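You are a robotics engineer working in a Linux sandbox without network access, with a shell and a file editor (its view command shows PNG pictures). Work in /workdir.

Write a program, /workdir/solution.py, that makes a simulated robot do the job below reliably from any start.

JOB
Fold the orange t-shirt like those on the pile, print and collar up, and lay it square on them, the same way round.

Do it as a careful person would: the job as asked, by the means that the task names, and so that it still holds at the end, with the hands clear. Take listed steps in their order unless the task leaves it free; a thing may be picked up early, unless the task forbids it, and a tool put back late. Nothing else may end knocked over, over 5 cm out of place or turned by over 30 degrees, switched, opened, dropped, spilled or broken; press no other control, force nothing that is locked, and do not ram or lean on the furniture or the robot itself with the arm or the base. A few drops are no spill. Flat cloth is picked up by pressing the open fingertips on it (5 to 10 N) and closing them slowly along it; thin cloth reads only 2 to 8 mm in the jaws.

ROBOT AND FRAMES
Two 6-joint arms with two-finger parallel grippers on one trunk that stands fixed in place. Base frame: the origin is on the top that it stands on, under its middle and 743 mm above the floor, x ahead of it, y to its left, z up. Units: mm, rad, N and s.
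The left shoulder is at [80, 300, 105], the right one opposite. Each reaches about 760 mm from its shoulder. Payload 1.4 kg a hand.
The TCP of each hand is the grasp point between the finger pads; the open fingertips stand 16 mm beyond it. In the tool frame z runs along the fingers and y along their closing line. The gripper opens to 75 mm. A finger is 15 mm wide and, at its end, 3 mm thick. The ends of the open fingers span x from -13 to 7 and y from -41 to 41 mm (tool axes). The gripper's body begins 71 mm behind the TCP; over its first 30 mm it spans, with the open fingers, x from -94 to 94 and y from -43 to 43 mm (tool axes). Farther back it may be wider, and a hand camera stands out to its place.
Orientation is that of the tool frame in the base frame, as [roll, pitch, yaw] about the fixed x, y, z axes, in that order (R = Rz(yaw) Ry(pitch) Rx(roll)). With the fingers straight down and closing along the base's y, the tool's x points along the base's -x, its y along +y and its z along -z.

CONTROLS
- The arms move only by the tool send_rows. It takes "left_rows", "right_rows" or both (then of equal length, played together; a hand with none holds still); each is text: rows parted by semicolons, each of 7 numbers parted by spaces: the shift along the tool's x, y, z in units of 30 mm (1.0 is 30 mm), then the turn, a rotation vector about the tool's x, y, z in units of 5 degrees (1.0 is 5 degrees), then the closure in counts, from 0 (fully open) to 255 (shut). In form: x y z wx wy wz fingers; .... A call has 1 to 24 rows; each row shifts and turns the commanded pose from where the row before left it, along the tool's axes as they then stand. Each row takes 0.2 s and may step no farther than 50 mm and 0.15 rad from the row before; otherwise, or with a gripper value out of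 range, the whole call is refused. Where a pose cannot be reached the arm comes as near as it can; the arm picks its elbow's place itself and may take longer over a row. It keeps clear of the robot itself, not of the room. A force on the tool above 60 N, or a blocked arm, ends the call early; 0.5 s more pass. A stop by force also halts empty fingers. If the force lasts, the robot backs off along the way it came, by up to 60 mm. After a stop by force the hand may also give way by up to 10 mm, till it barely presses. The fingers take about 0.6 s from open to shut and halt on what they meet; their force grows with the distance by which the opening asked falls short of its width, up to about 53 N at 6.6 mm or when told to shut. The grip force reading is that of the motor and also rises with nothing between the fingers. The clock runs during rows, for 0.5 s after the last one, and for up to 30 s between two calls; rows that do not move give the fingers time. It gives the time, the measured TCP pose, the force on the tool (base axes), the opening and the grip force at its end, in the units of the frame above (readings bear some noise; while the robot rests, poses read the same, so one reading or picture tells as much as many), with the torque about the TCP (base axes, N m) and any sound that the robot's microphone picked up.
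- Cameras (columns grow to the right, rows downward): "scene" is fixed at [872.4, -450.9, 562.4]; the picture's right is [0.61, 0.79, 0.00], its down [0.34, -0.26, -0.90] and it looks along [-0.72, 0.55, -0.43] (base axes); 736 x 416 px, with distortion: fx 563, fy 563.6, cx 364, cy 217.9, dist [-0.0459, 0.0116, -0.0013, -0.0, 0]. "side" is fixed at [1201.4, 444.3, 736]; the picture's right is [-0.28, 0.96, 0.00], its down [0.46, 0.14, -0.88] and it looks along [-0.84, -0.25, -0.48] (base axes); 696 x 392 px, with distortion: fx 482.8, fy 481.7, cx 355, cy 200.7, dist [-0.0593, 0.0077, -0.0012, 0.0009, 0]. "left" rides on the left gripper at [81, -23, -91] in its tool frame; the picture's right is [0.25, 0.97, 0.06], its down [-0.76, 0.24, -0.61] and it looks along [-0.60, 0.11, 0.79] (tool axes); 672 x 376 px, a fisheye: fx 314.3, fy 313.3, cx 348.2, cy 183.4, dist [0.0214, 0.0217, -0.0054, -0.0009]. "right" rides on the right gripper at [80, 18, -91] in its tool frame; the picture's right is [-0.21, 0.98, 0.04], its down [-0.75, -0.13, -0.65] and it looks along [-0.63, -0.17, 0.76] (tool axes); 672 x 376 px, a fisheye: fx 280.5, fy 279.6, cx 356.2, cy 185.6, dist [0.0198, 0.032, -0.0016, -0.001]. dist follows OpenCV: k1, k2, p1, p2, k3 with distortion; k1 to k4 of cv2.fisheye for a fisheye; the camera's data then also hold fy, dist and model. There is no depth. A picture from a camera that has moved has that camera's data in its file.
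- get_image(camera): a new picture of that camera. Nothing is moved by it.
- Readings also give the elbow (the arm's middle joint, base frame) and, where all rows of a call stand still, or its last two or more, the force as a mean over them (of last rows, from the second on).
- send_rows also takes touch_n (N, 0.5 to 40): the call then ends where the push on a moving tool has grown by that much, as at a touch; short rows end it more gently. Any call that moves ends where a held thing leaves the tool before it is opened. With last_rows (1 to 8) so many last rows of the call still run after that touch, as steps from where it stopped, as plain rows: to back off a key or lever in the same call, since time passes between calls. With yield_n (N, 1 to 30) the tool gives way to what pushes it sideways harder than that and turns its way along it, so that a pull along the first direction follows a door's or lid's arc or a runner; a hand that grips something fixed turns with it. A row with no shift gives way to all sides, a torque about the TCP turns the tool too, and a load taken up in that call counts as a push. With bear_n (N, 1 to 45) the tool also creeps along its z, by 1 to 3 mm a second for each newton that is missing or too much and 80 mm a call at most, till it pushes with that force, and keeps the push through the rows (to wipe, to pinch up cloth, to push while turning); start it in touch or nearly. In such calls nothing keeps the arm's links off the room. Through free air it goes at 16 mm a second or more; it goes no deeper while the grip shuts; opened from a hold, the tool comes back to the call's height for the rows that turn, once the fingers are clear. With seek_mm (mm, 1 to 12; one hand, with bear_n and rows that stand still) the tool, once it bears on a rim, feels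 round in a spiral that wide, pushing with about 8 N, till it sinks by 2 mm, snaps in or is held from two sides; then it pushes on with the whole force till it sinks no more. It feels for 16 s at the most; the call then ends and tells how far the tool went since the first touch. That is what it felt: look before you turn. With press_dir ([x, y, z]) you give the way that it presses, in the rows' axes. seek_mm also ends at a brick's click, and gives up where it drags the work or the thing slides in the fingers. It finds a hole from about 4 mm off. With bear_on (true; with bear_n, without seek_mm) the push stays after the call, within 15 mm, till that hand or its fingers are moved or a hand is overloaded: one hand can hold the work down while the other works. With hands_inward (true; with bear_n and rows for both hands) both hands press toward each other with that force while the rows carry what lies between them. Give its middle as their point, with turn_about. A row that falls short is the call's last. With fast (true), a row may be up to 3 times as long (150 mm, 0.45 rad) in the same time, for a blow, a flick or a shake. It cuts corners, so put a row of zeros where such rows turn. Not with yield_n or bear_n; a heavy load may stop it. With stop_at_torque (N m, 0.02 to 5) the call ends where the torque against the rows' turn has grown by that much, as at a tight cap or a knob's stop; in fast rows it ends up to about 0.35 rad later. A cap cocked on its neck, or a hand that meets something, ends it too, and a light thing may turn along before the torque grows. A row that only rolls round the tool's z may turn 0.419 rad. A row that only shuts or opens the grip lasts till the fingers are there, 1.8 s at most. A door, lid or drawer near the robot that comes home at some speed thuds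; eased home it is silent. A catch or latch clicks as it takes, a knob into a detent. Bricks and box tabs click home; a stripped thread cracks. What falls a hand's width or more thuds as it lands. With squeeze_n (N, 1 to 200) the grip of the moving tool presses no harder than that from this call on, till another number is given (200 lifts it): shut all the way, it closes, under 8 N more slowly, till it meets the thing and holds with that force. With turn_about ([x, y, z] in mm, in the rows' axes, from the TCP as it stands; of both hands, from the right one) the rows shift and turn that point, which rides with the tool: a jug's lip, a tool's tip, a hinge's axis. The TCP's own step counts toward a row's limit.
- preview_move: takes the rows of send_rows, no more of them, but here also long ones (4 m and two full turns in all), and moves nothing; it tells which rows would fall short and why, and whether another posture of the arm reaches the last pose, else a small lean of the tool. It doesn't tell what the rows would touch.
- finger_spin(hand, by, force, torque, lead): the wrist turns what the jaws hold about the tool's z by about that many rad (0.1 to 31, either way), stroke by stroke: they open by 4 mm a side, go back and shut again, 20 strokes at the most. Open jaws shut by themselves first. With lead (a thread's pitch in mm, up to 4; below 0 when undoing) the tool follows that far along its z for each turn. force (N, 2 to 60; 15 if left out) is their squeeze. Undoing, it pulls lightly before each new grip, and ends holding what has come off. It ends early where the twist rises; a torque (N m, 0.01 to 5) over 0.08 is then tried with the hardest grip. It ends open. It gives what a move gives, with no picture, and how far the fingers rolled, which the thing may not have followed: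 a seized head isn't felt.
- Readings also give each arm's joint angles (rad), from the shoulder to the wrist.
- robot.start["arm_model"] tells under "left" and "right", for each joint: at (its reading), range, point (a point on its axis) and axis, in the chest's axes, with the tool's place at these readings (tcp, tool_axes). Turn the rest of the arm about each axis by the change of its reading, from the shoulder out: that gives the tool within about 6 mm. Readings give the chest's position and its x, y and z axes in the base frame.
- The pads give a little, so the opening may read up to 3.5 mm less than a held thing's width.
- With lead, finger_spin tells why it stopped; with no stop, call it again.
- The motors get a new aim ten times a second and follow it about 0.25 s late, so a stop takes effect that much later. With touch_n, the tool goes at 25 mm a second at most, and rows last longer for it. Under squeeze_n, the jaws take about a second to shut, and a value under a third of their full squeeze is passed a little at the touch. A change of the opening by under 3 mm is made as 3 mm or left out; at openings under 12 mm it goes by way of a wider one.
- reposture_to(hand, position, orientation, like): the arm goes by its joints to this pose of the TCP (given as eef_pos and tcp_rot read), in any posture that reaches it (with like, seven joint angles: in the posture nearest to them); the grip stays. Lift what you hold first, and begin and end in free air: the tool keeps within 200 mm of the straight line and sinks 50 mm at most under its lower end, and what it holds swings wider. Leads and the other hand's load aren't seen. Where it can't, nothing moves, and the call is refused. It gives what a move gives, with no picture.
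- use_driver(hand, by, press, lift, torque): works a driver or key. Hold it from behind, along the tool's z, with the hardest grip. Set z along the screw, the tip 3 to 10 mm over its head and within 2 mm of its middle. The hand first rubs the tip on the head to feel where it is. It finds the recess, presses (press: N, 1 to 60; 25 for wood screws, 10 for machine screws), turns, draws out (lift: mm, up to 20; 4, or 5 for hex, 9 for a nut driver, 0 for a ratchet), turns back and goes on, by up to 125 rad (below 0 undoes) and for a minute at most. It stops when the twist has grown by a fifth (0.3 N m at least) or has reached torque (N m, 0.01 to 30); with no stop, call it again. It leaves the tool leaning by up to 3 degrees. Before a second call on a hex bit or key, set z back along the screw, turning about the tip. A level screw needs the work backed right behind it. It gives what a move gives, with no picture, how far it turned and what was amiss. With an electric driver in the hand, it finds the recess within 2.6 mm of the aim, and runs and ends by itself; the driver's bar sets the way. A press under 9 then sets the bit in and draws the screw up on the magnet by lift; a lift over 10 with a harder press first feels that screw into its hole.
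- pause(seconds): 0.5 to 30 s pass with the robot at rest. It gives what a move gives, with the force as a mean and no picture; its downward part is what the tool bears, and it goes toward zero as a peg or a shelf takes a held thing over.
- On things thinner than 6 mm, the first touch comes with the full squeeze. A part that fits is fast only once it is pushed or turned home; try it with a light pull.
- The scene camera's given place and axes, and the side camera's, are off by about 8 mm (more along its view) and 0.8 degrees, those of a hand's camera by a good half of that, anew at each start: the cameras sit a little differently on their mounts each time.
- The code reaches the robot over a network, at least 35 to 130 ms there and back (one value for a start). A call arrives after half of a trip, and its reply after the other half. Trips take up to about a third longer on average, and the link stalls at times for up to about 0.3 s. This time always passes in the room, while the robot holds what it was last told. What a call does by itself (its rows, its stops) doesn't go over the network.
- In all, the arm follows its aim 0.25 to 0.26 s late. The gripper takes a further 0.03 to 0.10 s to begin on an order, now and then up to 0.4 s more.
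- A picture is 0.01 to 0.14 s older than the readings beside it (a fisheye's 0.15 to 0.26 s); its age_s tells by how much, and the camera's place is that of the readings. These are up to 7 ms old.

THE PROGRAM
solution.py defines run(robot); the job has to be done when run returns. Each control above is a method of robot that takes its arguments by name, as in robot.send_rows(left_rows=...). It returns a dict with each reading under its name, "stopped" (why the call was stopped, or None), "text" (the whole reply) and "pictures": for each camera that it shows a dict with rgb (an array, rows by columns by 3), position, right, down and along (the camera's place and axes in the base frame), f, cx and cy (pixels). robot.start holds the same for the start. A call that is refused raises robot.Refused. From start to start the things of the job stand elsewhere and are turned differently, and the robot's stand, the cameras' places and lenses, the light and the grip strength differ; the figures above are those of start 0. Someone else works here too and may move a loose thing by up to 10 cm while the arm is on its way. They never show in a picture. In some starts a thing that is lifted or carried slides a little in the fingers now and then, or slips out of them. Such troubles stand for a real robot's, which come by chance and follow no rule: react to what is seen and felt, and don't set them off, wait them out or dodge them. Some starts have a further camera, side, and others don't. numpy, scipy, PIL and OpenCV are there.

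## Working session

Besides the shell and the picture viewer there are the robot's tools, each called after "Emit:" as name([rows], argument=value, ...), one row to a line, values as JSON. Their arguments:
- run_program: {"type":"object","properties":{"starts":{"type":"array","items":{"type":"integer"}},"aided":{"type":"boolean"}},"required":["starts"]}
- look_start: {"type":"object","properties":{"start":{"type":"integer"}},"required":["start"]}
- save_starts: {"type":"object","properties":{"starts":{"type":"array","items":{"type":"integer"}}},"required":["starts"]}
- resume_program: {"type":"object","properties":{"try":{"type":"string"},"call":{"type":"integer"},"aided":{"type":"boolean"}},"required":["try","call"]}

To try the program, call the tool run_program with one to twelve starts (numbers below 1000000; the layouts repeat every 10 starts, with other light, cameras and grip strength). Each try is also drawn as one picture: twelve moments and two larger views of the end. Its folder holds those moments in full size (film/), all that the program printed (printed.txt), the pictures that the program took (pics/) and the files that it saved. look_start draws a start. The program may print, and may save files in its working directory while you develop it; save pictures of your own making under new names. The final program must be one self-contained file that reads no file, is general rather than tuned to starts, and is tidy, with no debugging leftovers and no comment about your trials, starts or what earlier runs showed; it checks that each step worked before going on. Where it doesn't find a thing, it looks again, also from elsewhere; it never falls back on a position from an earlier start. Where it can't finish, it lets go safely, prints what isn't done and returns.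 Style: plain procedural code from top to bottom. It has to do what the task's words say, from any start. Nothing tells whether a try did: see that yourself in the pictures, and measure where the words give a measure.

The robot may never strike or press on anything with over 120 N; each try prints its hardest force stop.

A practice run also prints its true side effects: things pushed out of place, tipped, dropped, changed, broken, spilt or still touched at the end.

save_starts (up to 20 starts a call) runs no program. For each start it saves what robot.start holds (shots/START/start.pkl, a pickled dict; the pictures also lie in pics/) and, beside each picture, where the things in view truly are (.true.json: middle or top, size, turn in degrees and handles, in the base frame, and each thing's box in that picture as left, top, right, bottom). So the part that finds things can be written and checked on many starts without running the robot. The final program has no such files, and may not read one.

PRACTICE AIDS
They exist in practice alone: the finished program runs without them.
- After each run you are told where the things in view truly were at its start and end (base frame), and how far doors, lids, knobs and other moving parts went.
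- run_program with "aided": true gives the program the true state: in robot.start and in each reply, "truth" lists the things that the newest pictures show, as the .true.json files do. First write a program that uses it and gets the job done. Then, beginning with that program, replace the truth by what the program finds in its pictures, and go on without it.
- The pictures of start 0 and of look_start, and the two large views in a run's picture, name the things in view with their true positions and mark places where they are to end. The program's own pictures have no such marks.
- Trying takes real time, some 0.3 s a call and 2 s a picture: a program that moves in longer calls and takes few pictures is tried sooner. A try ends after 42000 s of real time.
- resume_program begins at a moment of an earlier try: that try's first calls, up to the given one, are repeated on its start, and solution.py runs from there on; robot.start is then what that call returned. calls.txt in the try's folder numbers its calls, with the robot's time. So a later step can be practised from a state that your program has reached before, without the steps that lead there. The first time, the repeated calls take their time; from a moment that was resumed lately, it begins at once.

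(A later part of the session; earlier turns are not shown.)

View /workdir/v/a.jpg

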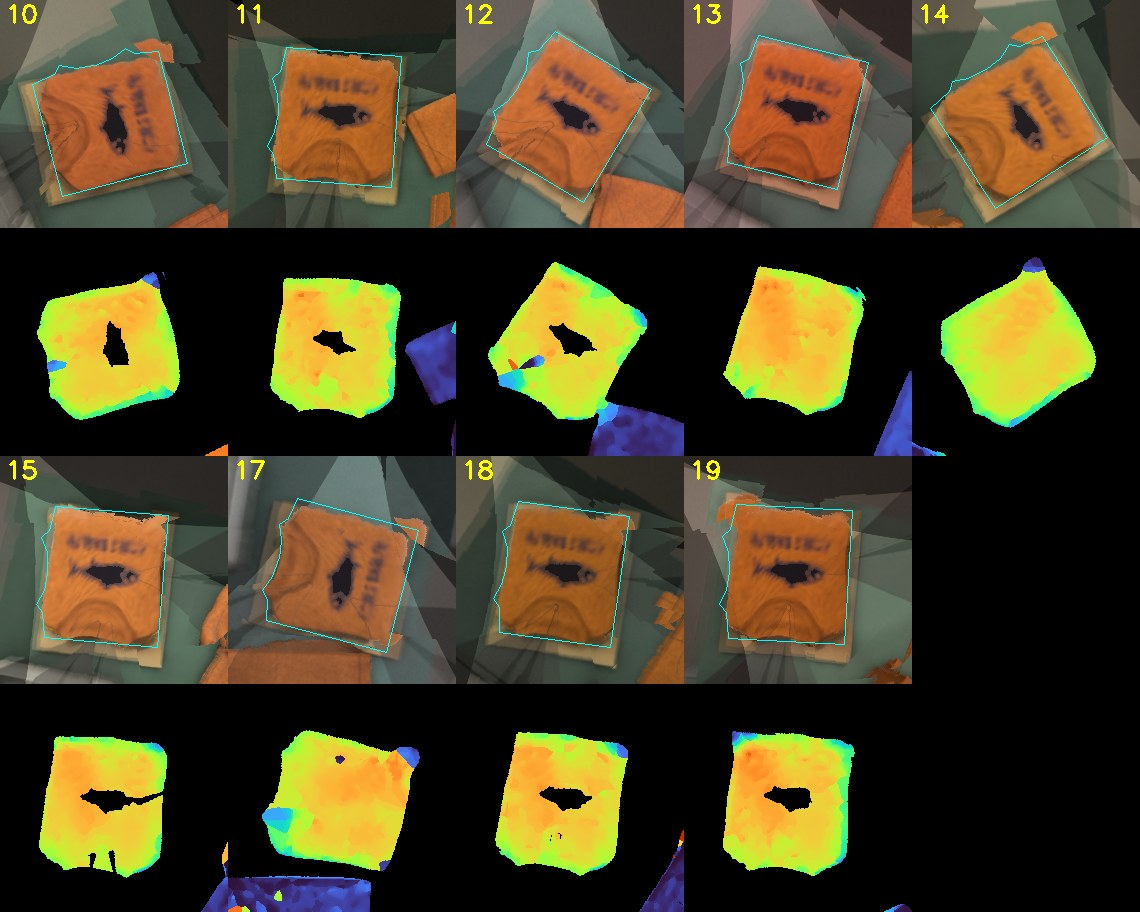

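```bash
cd /workdir; wc -l src/* dev/*.py; cat src/a_arm.py src/b_cam.py
```

```text
   191 src/a_arm.py
   283 src/b_cam.py
   164 src/c_move.py
   217 src/d_find.py
   183 src/e_grip.py
    56 src/f_fold.py
    64 dev/ba.py
    43 dev/ba2.py
    27 dev/cam.py
    27 dev/dbg.py
    23 dev/e1.py
    79 dev/e2.py
    28 dev/e3.py
    48 dev/e4.py
    25 dev/e5.py
    19 dev/e6.py
    12 dev/e7.py
    42 dev/e8.py
     9 dev/e_short.py
    30 dev/e_side.py
    28 dev/e_survey.py
     9 dev/ed.py
    32 dev/fake.py
    76 dev/kin.py
    18 dev/lg.py
    20 dev/maps.py
    14 dev/mk.py
    14 dev/mont.py
    52 dev/mot.py
    21 dev/off.py
   107 dev/prim.py
    72 dev/spy.py
    25 dev/t1.py
    19 dev/t10.py
    23 dev/t11.py
    31 dev/t12.py
    15 dev/t13.py
    11 dev/t14.py
    16 dev/t15.py
    19 dev/t16.py
     9 dev/t17.py
    15 dev/t2.py
    15 dev/t3.py
    35 dev/t4.py
    29 dev/t5.py
    10 dev/t6.py
    21 dev/t7.py
     8 dev/t8.py
    14 dev/t9.py
    99 dev/x.py
  2447 total
"""Folds the t-shirt that lies on the table and lays it on the pile of folded ones.

Lengths are in mm and angles in rad, in the base frame. The dict `rig` carries the robot and all that is known so far.
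"""
import itertools
import re

import cv2
import numpy as np
from scipy import ndimage
from scipy.optimize import least_squares
from scipy.spatial import ConvexHull
from scipy.spatial.transform import Rotation

HANDS = ("left", "right")
OTHER = {"left": "right", "right": "left"}
UP = np.array([0.0, 0.0, 1.0])

# The arms: each joint's place in the link before it, its axis, and the range that is used.
BASE = {"left": np.array([60.0, 300.0]), "right": np.array([60.0, -300.0])}
LINKS = np.array([[0, 0, 104.9], [20, 0, 0], [0, 0, 264], [-60.07, 0, 244.94], [0, 0, 74.1], [0, 0, 0]], float)
AXES = np.eye(3)[[2, 1, 1, 1, 0, 2]]
TCP = np.array([44.0, 0.0, 166.2])
TIP = np.array([-2.0, 0.0, 16.0])
Q_LOW = np.array([-2.3, -0.25, 0.45, -1.45, -1.35, -2.0])
Q_HIGH = np.array([2.3, 1.9, 2.85, 1.49, 1.35, 2.0])
STIFFNESS = np.array([80.0, 80.0, 80.0, 10.0, 10.0, 10.0]) * 1000
LINK_WEIGHTS = np.array([12.0, 9.0, 15.0])


class Unfinished(Exception):
    """The job cannot go on; the message tells why."""


# ---------------------------------------------------------------- geometry and kinematics

def unit(v):
    return np.asarray(v, float) / (np.linalg.norm(v) + 1e-12)


def heading(angle):
    return np.array([np.cos(angle), np.sin(angle)])


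def left_of(v):
    return np.array([-v[1], v[0]])


def angle_of(v):
    return np.arctan2(v[1], v[0])


def wrap(angle):
    return (angle + np.pi) % (2 * np.pi) - np.pi


def turn(rotvec):
    rotvec = np.asarray(rotvec, float)
    if rotvec.ndim == 1:
        return cv2.Rodrigues(rotvec)[0]
    return Rotation.from_rotvec(rotvec.reshape(-1, 3)).as_matrix().reshape(*rotvec.shape, 3)


def turn_of(R):
    return Rotation.from_matrix(R).as_rotvec()


def link_frames(hand, q, flaws=None):
    """Places and axes of the six links. flaws: a shift and a tilt for each joint, and the give of three under load."""
    if flaws is not None:
        q = q + np.r_[0, flaws[36:39] * gravity_load(hand, q), 0, 0]
    p, R = np.zeros_like(q[..., :3]) + [*BASE[hand], 0.0], np.eye(3)
    places, frames = [], []
    for j in range(6):
        p = p + R @ (LINKS[j] if flaws is None else LINKS[j] + flaws[6 * j:6 * j + 3])
        if flaws is not None:
            R = R @ turn(flaws[6 * j + 3:6 * j + 6])
        R = R @ turn(AXES[j] * q[..., j, None])
        places.append(p)
        frames.append(R)
    return np.array(places), np.array(frames)


def gravity_load(hand, q):
    """The rough torque (N m) of the arm's own weight on shoulder, elbow and wrist."""
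    places, frames = link_frames(hand, q)
    out = np.r_[places[1:4], [places[4] + 30 * frames[5][:, 2]]] @ frames[0][:, 0]
    middles = np.array([(out[0] + out[1]) / 2, (out[1] + out[2]) / 2, out[3]])
    return np.array([LINK_WEIGHTS[j:] @ (middles[j:] - out[j]) for j in range(3)]) / 1000


def forward(hand, q, flaws=None):
    """The TCP's place and the tool's axes."""
    places, frames = link_frames(hand, q, flaws)
    return places[5] + frames[5] @ TCP, frames[5]


def inverse(hand, tip, R):
    """Joint angles of the flawless arm for places of the fingertips and tool axes. Out of reach, they leave their ranges."""
    x, y, z = np.moveaxis(tip - R @ (TCP + TIP) - [*BASE[hand], LINKS[0, 2]], -1, 0)
    bearing = np.arctan2(y, x)
    local = turn(-UP * bearing[..., None]) @ R
    pitch = np.arctan2(local[..., 0, 2], local[..., 2, 2]) % (2 * np.pi)
    upper, fore = LINKS[2, 2], np.hypot(LINKS[3, 0], LINKS[3, 2])
    a, b = np.hypot(x, y) - LINKS[1, 0] - LINKS[4, 2] * np.sin(pitch), z - LINKS[4, 2] * np.cos(pitch)
    span = np.clip(np.hypot(a, b), 136.0, 513.3)
    bend = np.arccos((span ** 2 - upper ** 2 - fore ** 2) / (2 * upper * fore))
    shoulder = np.arctan2(a, b) - np.arctan2(fore * np.sin(bend), upper + fore * np.cos(bend))
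    elbow = bend - np.arctan2(LINKS[3, 0], LINKS[3, 2])
    return np.stack([bearing, shoulder, elbow + (span - np.hypot(a, b)) / 120, pitch - shoulder - elbow,
                     -np.arcsin(np.clip(local[..., 1, 2], -1, 1)), np.arctan2(local[..., 1, 0], local[..., 1, 1])], -1)


def overreach(q, margin=0.0):
    """By how much the joints leave their ranges."""
    return np.linalg.norm(q - np.clip(q, Q_LOW + margin, Q_HIGH - margin), axis=-1)


def tip_pose(rig, hand, q):
    """Where the fingertips and the tool's axes truly are at these motor angles."""
    p, R = forward(hand, q, rig["flaws"][hand])
    return p + R @ TIP, R


def joints_for(rig, hand, tip, R, guess=None, level=0.0):
    """Motor angles that truly put the fingertips there, with the tool as near to R as the arm allows.

    level weighs how strictly the slope of the closing line is kept.
    """
    q = np.clip(inverse(hand, tip, R) if guess is None else guess, Q_LOW, Q_HIGH)
    for _ in range(25):
        places, frames = link_frames(hand, q, rig["flaws"][hand])
        here, axes = places[5] + frames[5] @ (TCP + TIP), np.einsum("jab,jb->ja", frames, AXES)
        miss = np.r_[tip - here, 15 * turn_of(R @ frames[5].T), level * (R[2, 1] - frames[5][2, 1])]
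        slopes = np.c_[np.cross(axes, here - places), 15 * axes, level * np.cross(axes, frames[5][:, 1])[:, 2]].T
        step, free = np.zeros(6), np.ones(6, bool)
        while free.any():
            part = slopes[:, free]
            step[free] = np.linalg.solve(part.T @ part + 30 * np.eye(free.sum()), part.T @ (miss - slopes[:, ~free] @ step[~free]))
            beyond = np.maximum(Q_LOW - q - step, q + step - Q_HIGH) * free
            if beyond.max() <= 1e-9:
                break
            j = beyond.argmax()
            step[j], free[j] = np.clip(q[j] + step[j], Q_LOW[j], Q_HIGH[j]) - q[j], False
        q = q + step * min(1.0, 0.3 / (np.abs(step).max() + 1e-12))
        if np.abs(step).max() < 1e-3:
            break
    return q


# Balls that cover an arm: link, place in it, radius. The last six cover the hand and its camera.
ARM_BALLS = np.array([[0, 0, 0, -60, 45]] + [[1, *(t * LINKS[2]), 45] for t in (0, 0.25, 0.5, 0.75, 1)]
                     + [[2, *(t * LINKS[3]), 45] for t in (0.25, 0.5, 0.75, 1)] + [[4, 0, 0, 0, 45], [3, -50, 0, 74, 45]]
                     + [[5, 0, 0, 45, 38], [5, 0, 28, 90, 38], [5, 0, -28, 90, 38], [5, 25, 0, 130, 30], [5, 42, 0, 168, 16], [5, 125, 0, 73, 20]])
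MAST_BALLS = np.array([[0, 0, 28, 56]] + [[-0.2 * z, 0, z, 26 + 0.03 * z] for z in range(70, 700, 45)], float)
STAND_BALLS = np.r_[MAST_BALLS, [[60, y, 15, 45] for y in (-365, -235, 235, 365)]]


def arm_balls(hand, q):
    """Balls (x, y, z, radius) that cover the arm."""
    places, frames = link_frames(hand, q)
    links = ARM_BALLS[:, 0].astype(int)
    centres = np.moveaxis(places[links], 0, -2) + np.einsum("n...ab,nb->...na", frames[links], ARM_BALLS[:, 1:4])
    return np.concatenate([centres, np.zeros_like(centres[..., :1]) + ARM_BALLS[:, 4:]], -1)


def gap(a, b):
    """The least distance between two sets of balls."""
    a, b = a[..., :, None, :], b[..., None, :, :]
    return (np.sqrt(sum((a[..., k] - b[..., k]) ** 2 for k in range(3))) - a[..., 3] - b[..., 3]).min((-1, -2))


def own_gap(balls):
    """The least gap of an arm to the robot's stand, and of its hand to its own upper arm."""
    return np.minimum(gap(balls[..., 5:, :], STAND_BALLS), gap(balls[..., -8:, :], balls[..., :4, :]))


def clearance(joints):
    """The least gap between any parts of the robot."""
    balls = [arm_balls(hand, q) for hand, q in joints.items()]
    return min(gap(*balls), *map(own_gap, balls))


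def read_joints(reply, hand):
    angles = reply[hand + "_joint angles"]
    sign = -1.0 if hand == "left" else 1.0
    return np.array([sign * angles[0], angles[1], angles[3], angles[4], sign * (angles[5] - np.pi / 2), sign * angles[6]])


def read_pose(reply, hand):
    return np.array(reply[hand + "_eef_pos"], float), Rotation.from_euler("xyz", reply[hand + "_tcp_rot"]).as_matrix()


# ---------------------------------------------------------------- cameras

# The shut fingers in a hand camera's picture: along and across them from their tips, in focal lengths.
FINGER_SIDE = np.array([[-0.04, 0.03], [0.42, 0.34], [0.5, 0.36], [0.5, 0.5], [1.2, 0.5]])
SHUT_FINGERS = np.r_[FINGER_SIDE, FINGER_SIDE[::-1] * [1, -1]]


def project(view, points):
    """Pixels of points in the base frame; far outside the picture where the camera cannot see them."""
    lens = view["lens"]
    k = [float(c) for c in lens["dist"]]
    seen = (points - view["place"].astype(points.dtype)) @ view["axes"].astype(points.dtype)
    a, b, depth = seen[..., 0], seen[..., 1], seen[..., 2]
    if lens.get("model") == "fisheye":
        r = np.sqrt(a * a + b * b) + 1e-6
        angle = np.arctan2(r, depth)
        t = angle * angle
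        scale = angle * (1 + t * (k[0] + t * (k[1] + t * (k[2] + t * k[3])))) / r
        x, y, valid = a * scale, b * scale, angle < 1.35
    else:
        a, b = a / np.maximum(depth, 1.0), b / np.maximum(depth, 1.0)
        t = np.minimum(a * a + b * b, 2.0)
        scale = 1 + t * (k[0] + t * (k[1] + t * k[4]))
        x = a * scale + 2 * k[2] * a * b + k[3] * (t + 2 * a * a)
        y = b * scale + k[2] * (t + 2 * b * b) + 2 * k[3] * a * b
        valid = (depth > 1) & (t < 1.5)
    return np.where(valid, lens["f"] * x + lens["cx"], -99), np.where(valid, lens["fy"] * y + lens["cy"], -99)


def make_grid(centre, half, step):
    """A square of places on the table; its rows run along x and its columns along y."""
    ticks = np.arange(-half, half + step / 2, step)
    xy = np.stack(np.meshgrid(centre[0] + ticks, centre[1] + ticks, indexing="ij"), -1)
    return {"xy": xy.astype(np.float32), "step": step, "corner": xy[0, 0]}


def sample(grid, layer, xy, outside=0.0):
    cells = (np.asarray(xy, float) - grid["corner"]) / grid["step"]
    return ndimage.map_coordinates(np.asarray(layer, np.float32), cells.reshape(-1, 2).T, order=1, cval=outside).reshape(cells.shape[:-1])


def from_above(view, layer, grid, z):
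    """A layer of the picture as it looks from above if all lies at the height z."""
    z = np.broadcast_to(np.asarray(z, np.float32), grid["xy"].shape[:2])
    u, v = project(view, np.dstack([grid["xy"], z]))
    return cv2.remap(view[layer], u.astype(np.float32), v.astype(np.float32), cv2.INTER_LINEAR)


def blur(layer, sigma):
    return cv2.GaussianBlur(np.asarray(layer, np.float32), (0, 0), sigma)


def disc(radius):
    return cv2.getStructuringElement(cv2.MORPH_ELLIPSE, (2 * int(radius) + 1,) * 2)


def morph(mask, operation, radius):
    return cv2.morphologyEx(mask.astype(np.uint8), operation, disc(radius)) > 0


def tones(rgb):
    """How red, how yellow and how bright each pixel is."""
    soft = np.log(blur(rgb, 0.8) + 8)
    return soft[..., 0] - soft[..., 1], soft[..., 1] - soft[..., 2], soft[..., 1]


def hidden_part(view, joints):
    """The pixels that the robot itself may cover."""
    hidden = (view["rgb"].max(2) < 12).astype(np.uint8)
    balls = [MAST_BALLS] + [arm_balls(hand, q)[:-8 if hand == view["camera"] else None] for hand, q in joints.items()]
    for ball in np.vstack(balls):
        ray = unit(ball[:3] - view["place"])
        across = unit(np.cross(ray, view["axes"][:, 1]))
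        rim = ball[:3] + (ball[3] + 12) * heading(np.arange(12) * np.pi / 6).T @ [across, np.cross(ray, across)]
        pixels = np.column_stack(project(view, rim))
        pixels = pixels[pixels[:, 0] != -99]
        if len(pixels) > 2:
            cv2.fillConvexPoly(hidden, cv2.convexHull(pixels.astype(np.int32)), 1)
    if view["camera"] in HANDS:
        p, R = forward(view["camera"], joints[view["camera"]])
        given = {"lens": view["lens"], "place": view["given"][0], "axes": view["given"][1]}
        tips, root = np.column_stack(project(given, p + np.array([TIP, [0, 0, -70]]) @ R.T))
        along = unit(root - tips) * view["lens"]["f"]
        cv2.fillPoly(hidden, [(tips + SHUT_FINGERS @ [along, left_of(along)]).astype(np.int32)], 1)
    return morph(hidden, cv2.MORPH_DILATE, 4)


def make_view(rig, camera, picture):
    """A picture with its camera's pose and its layers: orange cloth, what is seen not to be cloth, and the cloth's weave."""
    rgb = np.asarray(picture["rgb"])
    lens = {"fy": picture["f"], "dist": np.zeros(5), **{k: picture[k] for k in ("f", "fy", "cx", "cy", "dist", "model") if k in picture}}
    place, axes = np.array(picture["position"], float), np.column_stack([picture["right"], picture["down"], picture["along"]])
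    view = {"camera": camera, "lens": lens, "rgb": rgb, "given": (place, axes), "play": np.zeros(6)}
    joints = {hand: read_joints(rig["reply"], hand) for hand in HANDS}
    if camera in HANDS:
        p, R = read_pose(rig["reply"], camera)
        rig["mount"].setdefault(camera, (R.T @ (place - p), R.T @ axes))
        view["joints"] = joints[camera]
    place_view(rig, view)
    redness, yellowness, _ = tones(rgb)
    orange = morph((redness > 0.34) & (yellowness > 0.18), cv2.MORPH_ERODE, 3)
    if orange.sum() > rig["orange"].get(camera, (0, 300))[1]:
        rig["orange"][camera] = np.percentile(redness[orange], 60), orange.sum()
    typical = rig["orange"].get(camera, (0.55, 0))[0]
    cloth = morph((redness > typical - 0.15) & (yellowness > 0.1), cv2.MORPH_OPEN, 1)
    cloth |= morph(cloth, cv2.MORPH_DILATE, 1) & (redness > typical - 0.33)
    hidden = hidden_part(view, joints)
    whole = cloth | ndimage.binary_fill_holes(morph(cloth, cv2.MORPH_CLOSE, 3)) & ~hidden
    inner = morph(whole, cv2.MORPH_ERODE, 1).astype(np.float32)
    shade = np.log(rgb[..., 0] + 20.0 + rgb[..., 1]).astype(np.float32)
    view["weave"] = (shade - blur(shade * inner, 4) / (blur(inner, 4) + 1e-6)) * inner
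    view["ink"] = np.clip((typical - redness - 0.1) / 0.4, 0, 1).astype(np.float32) * morph(whole, cv2.MORPH_ERODE, 3)
    view["cloth"], view["bare"] = whole.astype(np.float32), (~whole & ~hidden).astype(np.float32)
    return view


def take_view(rig, camera):
    return make_view(rig, camera, rig["robot"].get_image(camera=camera)["pictures"][camera])


def camera_pose(rig, hand, q):
    flaws = rig["flaws"][hand]
    p, R = forward(hand, q, flaws)
    place, axes = rig["mount"][hand]
    return p + R @ (place + flaws[39:42]), R @ turn(flaws[42:45]) @ axes


def place_view(rig, view):
    """Sets the view's pose from all that is known of the flaws of its arm or mount."""
    if view["camera"] in HANDS:
        view["place"], view["axes"] = camera_pose(rig, view["camera"], view["joints"] + view["play"])
    else:
        flaws = rig["flaws"][view["camera"]]
        view["place"], view["axes"] = view["given"][0] + flaws[:3], turn(flaws[3:]) @ view["given"][1]


# ---------------------------------------------------------------- calibration on the cloth's weave

ARM_SPREAD = np.r_[np.c_[np.array([3.0, 1, 1, 1, 1, 0.7])[:, None] * np.ones(3),
                         np.radians(0.25 + AXES * np.array([0.6, 0.8, 0.8, 2.2, 2.2, 2.7])[:, None])].ravel(),
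                   np.radians([0.15, 0.25, 0.7]), [3.5] * 3, np.radians([0.4] * 3)]
MOUNT_SPREAD = np.r_[[6.0] * 3, np.radians([0.5] * 3)]
PLAY_SPREAD = np.radians([0.25, 0.15, 0.15, 0.25, 0.25, 0.35])
CLOTH_TOP = 7.0


def weave_marks(rig, view, grid, height):
    """Marks in the weave: their places on the grid, descriptors, and rays in the camera's axes."""
    z = rig["table"] + height
    picture = np.clip(128 + 1000 * from_above(view, "weave", grid, z), 0, 255).astype(np.uint8)
    mask = morph(from_above(view, "cloth", grid, z) > 0.5, cv2.MORPH_ERODE, 2).astype(np.uint8)
    keys, descriptors = cv2.SIFT_create(nfeatures=2000, contrastThreshold=0.012).detectAndCompute(picture, mask)
    xy = grid["corner"] + grid["step"] * np.array([k.pt[::-1] for k in keys]).reshape(-1, 2)
    rays = (np.c_[xy, np.full(len(xy), z)] - view["place"]) @ view["axes"]
    return {"view": view, "xy": xy, "descriptors": descriptors, "rays": rays / np.linalg.norm(rays, axis=1, keepdims=True)}


def tie(a, b, height, spread, reach):
    """The marks that two views share, if any. They lie `height` over the table, give or take `spread`."""
    if min(len(a["xy"]), len(b["xy"])) < 12:
        return []
    pairs = cv2.BFMatcher().knnMatch(a["descriptors"], b["descriptors"], 2)
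    pairs = np.array([(m.queryIdx, m.trainIdx) for m, n in pairs if m.distance < 0.78 * n.distance], int).reshape(-1, 2)
    pairs = pairs[np.linalg.norm(a["xy"][pairs[:, 0]] - b["xy"][pairs[:, 1]], axis=1) < reach]
    if len(pairs) < 12:
        return []
    agree = cv2.findHomography(a["xy"][pairs[:, 0]], b["xy"][pairs[:, 1]], cv2.RANSAC, 1.5 + spread / 8)[1]
    pairs = pairs[agree[:, 0] > 0]
    if len(pairs) < 12:
        return []
    pairs = pairs[np.random.default_rng(0).permutation(len(pairs))[:40]]
    return [{"views": (a["view"], b["view"]), "rays": (a["rays"][pairs[:, 0]], b["rays"][pairs[:, 1]]), "height": height, "spread": spread}]


def twists(point, axes):
    """Motions (shift at the origin, turn) for unit shifts along three axes and unit turns about them at a point."""
    return np.r_[np.c_[axes.T, np.zeros((3, 3))], np.c_[np.cross(point, axes.T), axes.T]]


def view_twists(rig, view):
    """How the camera moves with each flaw, and for a hand's camera with the play of each joint."""
    if view["camera"] not in HANDS:
        return twists(view["place"], np.eye(3))
    places, frames = link_frames(view["camera"], view["joints"], rig["flaws"][view["camera"]])
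    axes = np.einsum("jab,jb->ja", frames, AXES)
    joints = np.c_[np.cross(places, axes), axes]
    links = [twists(p, R) for p, R in zip(places, [np.eye(3), *frames[:5]])]
    return np.vstack([*links, joints[1:4] * gravity_load(view["camera"], view["joints"])[:, None], twists(view["place"], frames[5]), joints])


def tie_terms(rig, link):
    """A tie's misses in units of their noise, and their slopes by the motion of both cameras and by the table's height."""
    z = rig["table"] + link["height"]
    heights = sum(view["place"][2] - z for view in link["views"])
    miss, parallax, noise, slopes, rises = 0, 0, 0, [], []
    for sign, view, rays in zip((1, -1), link["views"], link["rays"]):
        d = rays @ view["axes"].T
        far = (z - view["place"][2]) / d[:, 2]
        hits = view["place"] + d * far[:, None]
        slant = d[:, :2] / d[:, 2:]
        motion = np.concatenate([np.broadcast_to(np.eye(3), (len(d), 3, 3)), np.cross(hits[:, None], np.eye(3))], 2)
        slopes.append(sign * (motion[:, :2] - slant[:, :, None] * motion[:, 2:]))
        rises.append([0, 0, 1, view["place"][1], -view["place"][0], 0])
        miss, parallax = miss + sign * hits[:, :2], parallax + sign * slant
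        noise = noise + (0.55 * far / view["lens"]["f"]) ** 2 / np.abs(d[:, 2])
    slopes = np.concatenate([*slopes, parallax[:, :, None]], 2) - miss[:, :, None] * np.r_[rises[0], rises[1], -2] / heights
    along = parallax / (np.linalg.norm(parallax, axis=1, keepdims=True) + 1e-9)
    loose = 1 - np.sqrt(noise / (noise + link["spread"] ** 2 * (parallax ** 2).sum(1)))
    whiten = (np.eye(2) - loose[:, None, None] * along[:, :, None] * along[:, None]) / np.sqrt(noise)[:, None, None]
    return (whiten @ miss[:, :, None])[:, :, 0], whiten @ slopes


def calibrate(rig, ties, play_only=False):
    """Finds the play of the joints, the flaws of arms and camera mounts, and the table's height, at which all ties agree."""
    views = list({id(v): v for link in ties for v in link["views"]}.values())
    table = np.array([rig["table"]])
    unknowns = [(table, np.array([8.0]))] + [(f, ARM_SPREAD if c in HANDS else MOUNT_SPREAD) for c, f in rig["flaws"].items()]
    unknowns += [(v["play"], PLAY_SPREAD) for v in views if v["camera"] in HANDS]
    ends = np.cumsum([len(values) for values, _ in unknowns])
    slots = {id(values): np.arange(end - len(values), end) for (values, _), end in zip(unknowns, ends)}
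    spread = np.concatenate([s for _, s in unknowns])
    free = np.arange(len(spread)) >= (ends[len(rig["flaws"])] if play_only else 0)
    for _ in range(6):
        normal, pull = np.diag(spread ** -2.0), np.concatenate([values for values, _ in unknowns]) / spread ** 2
        motion = {id(v): view_twists(rig, v) for v in views}
        for link in ties:
            miss, slopes = tie_terms(rig, link)
            size = (miss ** 2).sum(1)
            link["miss"] = np.sqrt(np.median(size))
            weight = (1 + size / max(3.0, 2 * link["miss"] ** 2))[:, None] ** -0.5
            miss, slopes = (miss * weight).ravel(), (slopes * weight[:, :, None]).reshape(-1, 13)
            spreadout = np.zeros((13, len(spread)))
            spreadout[12, 0] = 1
            for first, v in zip((0, 6), link["views"]):
                columns = np.r_[slots[id(rig["flaws"][v["camera"]])], slots.get(id(v["play"]), [])].astype(int)
                spreadout[first:first + 6, columns] = motion[id(v)].T
            used = np.flatnonzero(spreadout.any(0))
            part = spreadout[:, used]
            normal[np.ix_(used, used)] += part.T @ (slopes.T @ slopes) @ part
            pull[used] += part.T @ (slopes.T @ miss)
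        step = np.zeros(len(spread))
        step[free] = -spread[free] * np.linalg.solve((normal * np.outer(spread, spread))[np.ix_(free, free)], (pull * spread)[free])
        for values, _ in unknowns:
            values += step[slots[id(values)]]
        rig["table"] = float(table[0])
        for view in views:
            place_view(rig, view)


# ---------------------------------------------------------------- maps of the cloth

def cloth_map(rig, views, centre, half, top, step=1.5):
    """The cloth's outline, height over the table and colour, from views that see it from different places."""
    grid = make_grid(centre, half, step)
    levels = np.arange(0.0, top, 2.5)
    window = lambda layer: cv2.blur(layer, (7, 7))
    scores = []
    for level in levels:
        layers = [[from_above(v, name, grid, rig["table"] + level) for name in ("weave", "cloth", "bare")] for v in views]
        weaves = [w - window(w) for w, _, _ in layers]
        weaves = [w / np.sqrt(window(w * w) + 2e-5) for w in weaves]
        cloths = [c for _, c, _ in layers]
        pairs = list(itertools.combinations(range(len(views)), 2))
        alike = sum(weaves[i] * weaves[j] * cloths[i] * cloths[j] for i, j in pairs)
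        seen = sum(cloths[i] * cloths[j] for i, j in pairs)
        bare = np.mean([b for _, _, b in layers], 0)
        scores.append(blur(alike, 3) / (blur(seen, 3) + 0.15) - bare - (seen < 0.5))
    scores = np.array(scores)
    weights = np.exp(12 * (scores - scores.max(0)))
    weights *= np.abs(np.arange(len(levels))[:, None, None] - scores.argmax(0)) <= 1
    height = ((weights * levels[:, None, None]).sum(0) / weights.sum(0)).astype(np.float32)
    sure = morph((scores.max(0) > 0.3) & (np.abs(height - ndimage.median_filter(height, 7)) < 4), cv2.MORPH_OPEN, 2)
    if sure.any():
        height = height[tuple(ndimage.distance_transform_edt(~sure, return_distances=False, return_indices=True))]
    rim = rig["table"] + np.maximum(0.6 * blur(height, 5), 2)
    cloth = sum(from_above(v, "cloth", grid, rim) for v in views)
    bare = sum(from_above(v, "bare", grid, rim) for v in views)
    shown = [from_above(v, "cloth", grid, rig["table"] + height)[..., None] + 1e-3 for v in views]
    rgb = sum(from_above(v, "rgb", grid, rig["table"] + height) * w for v, w in zip(views, shown)) / sum(shown)
    ink = sum(from_above(v, "ink", grid, rig["table"] + height) for v in views) / sum(shown)[..., 0]
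    return {"grid": grid, "cloth": cloth > 0.5 + 1.5 * bare, "height": height, "sure": sure, "rgb": rgb, "ink": ink}
```

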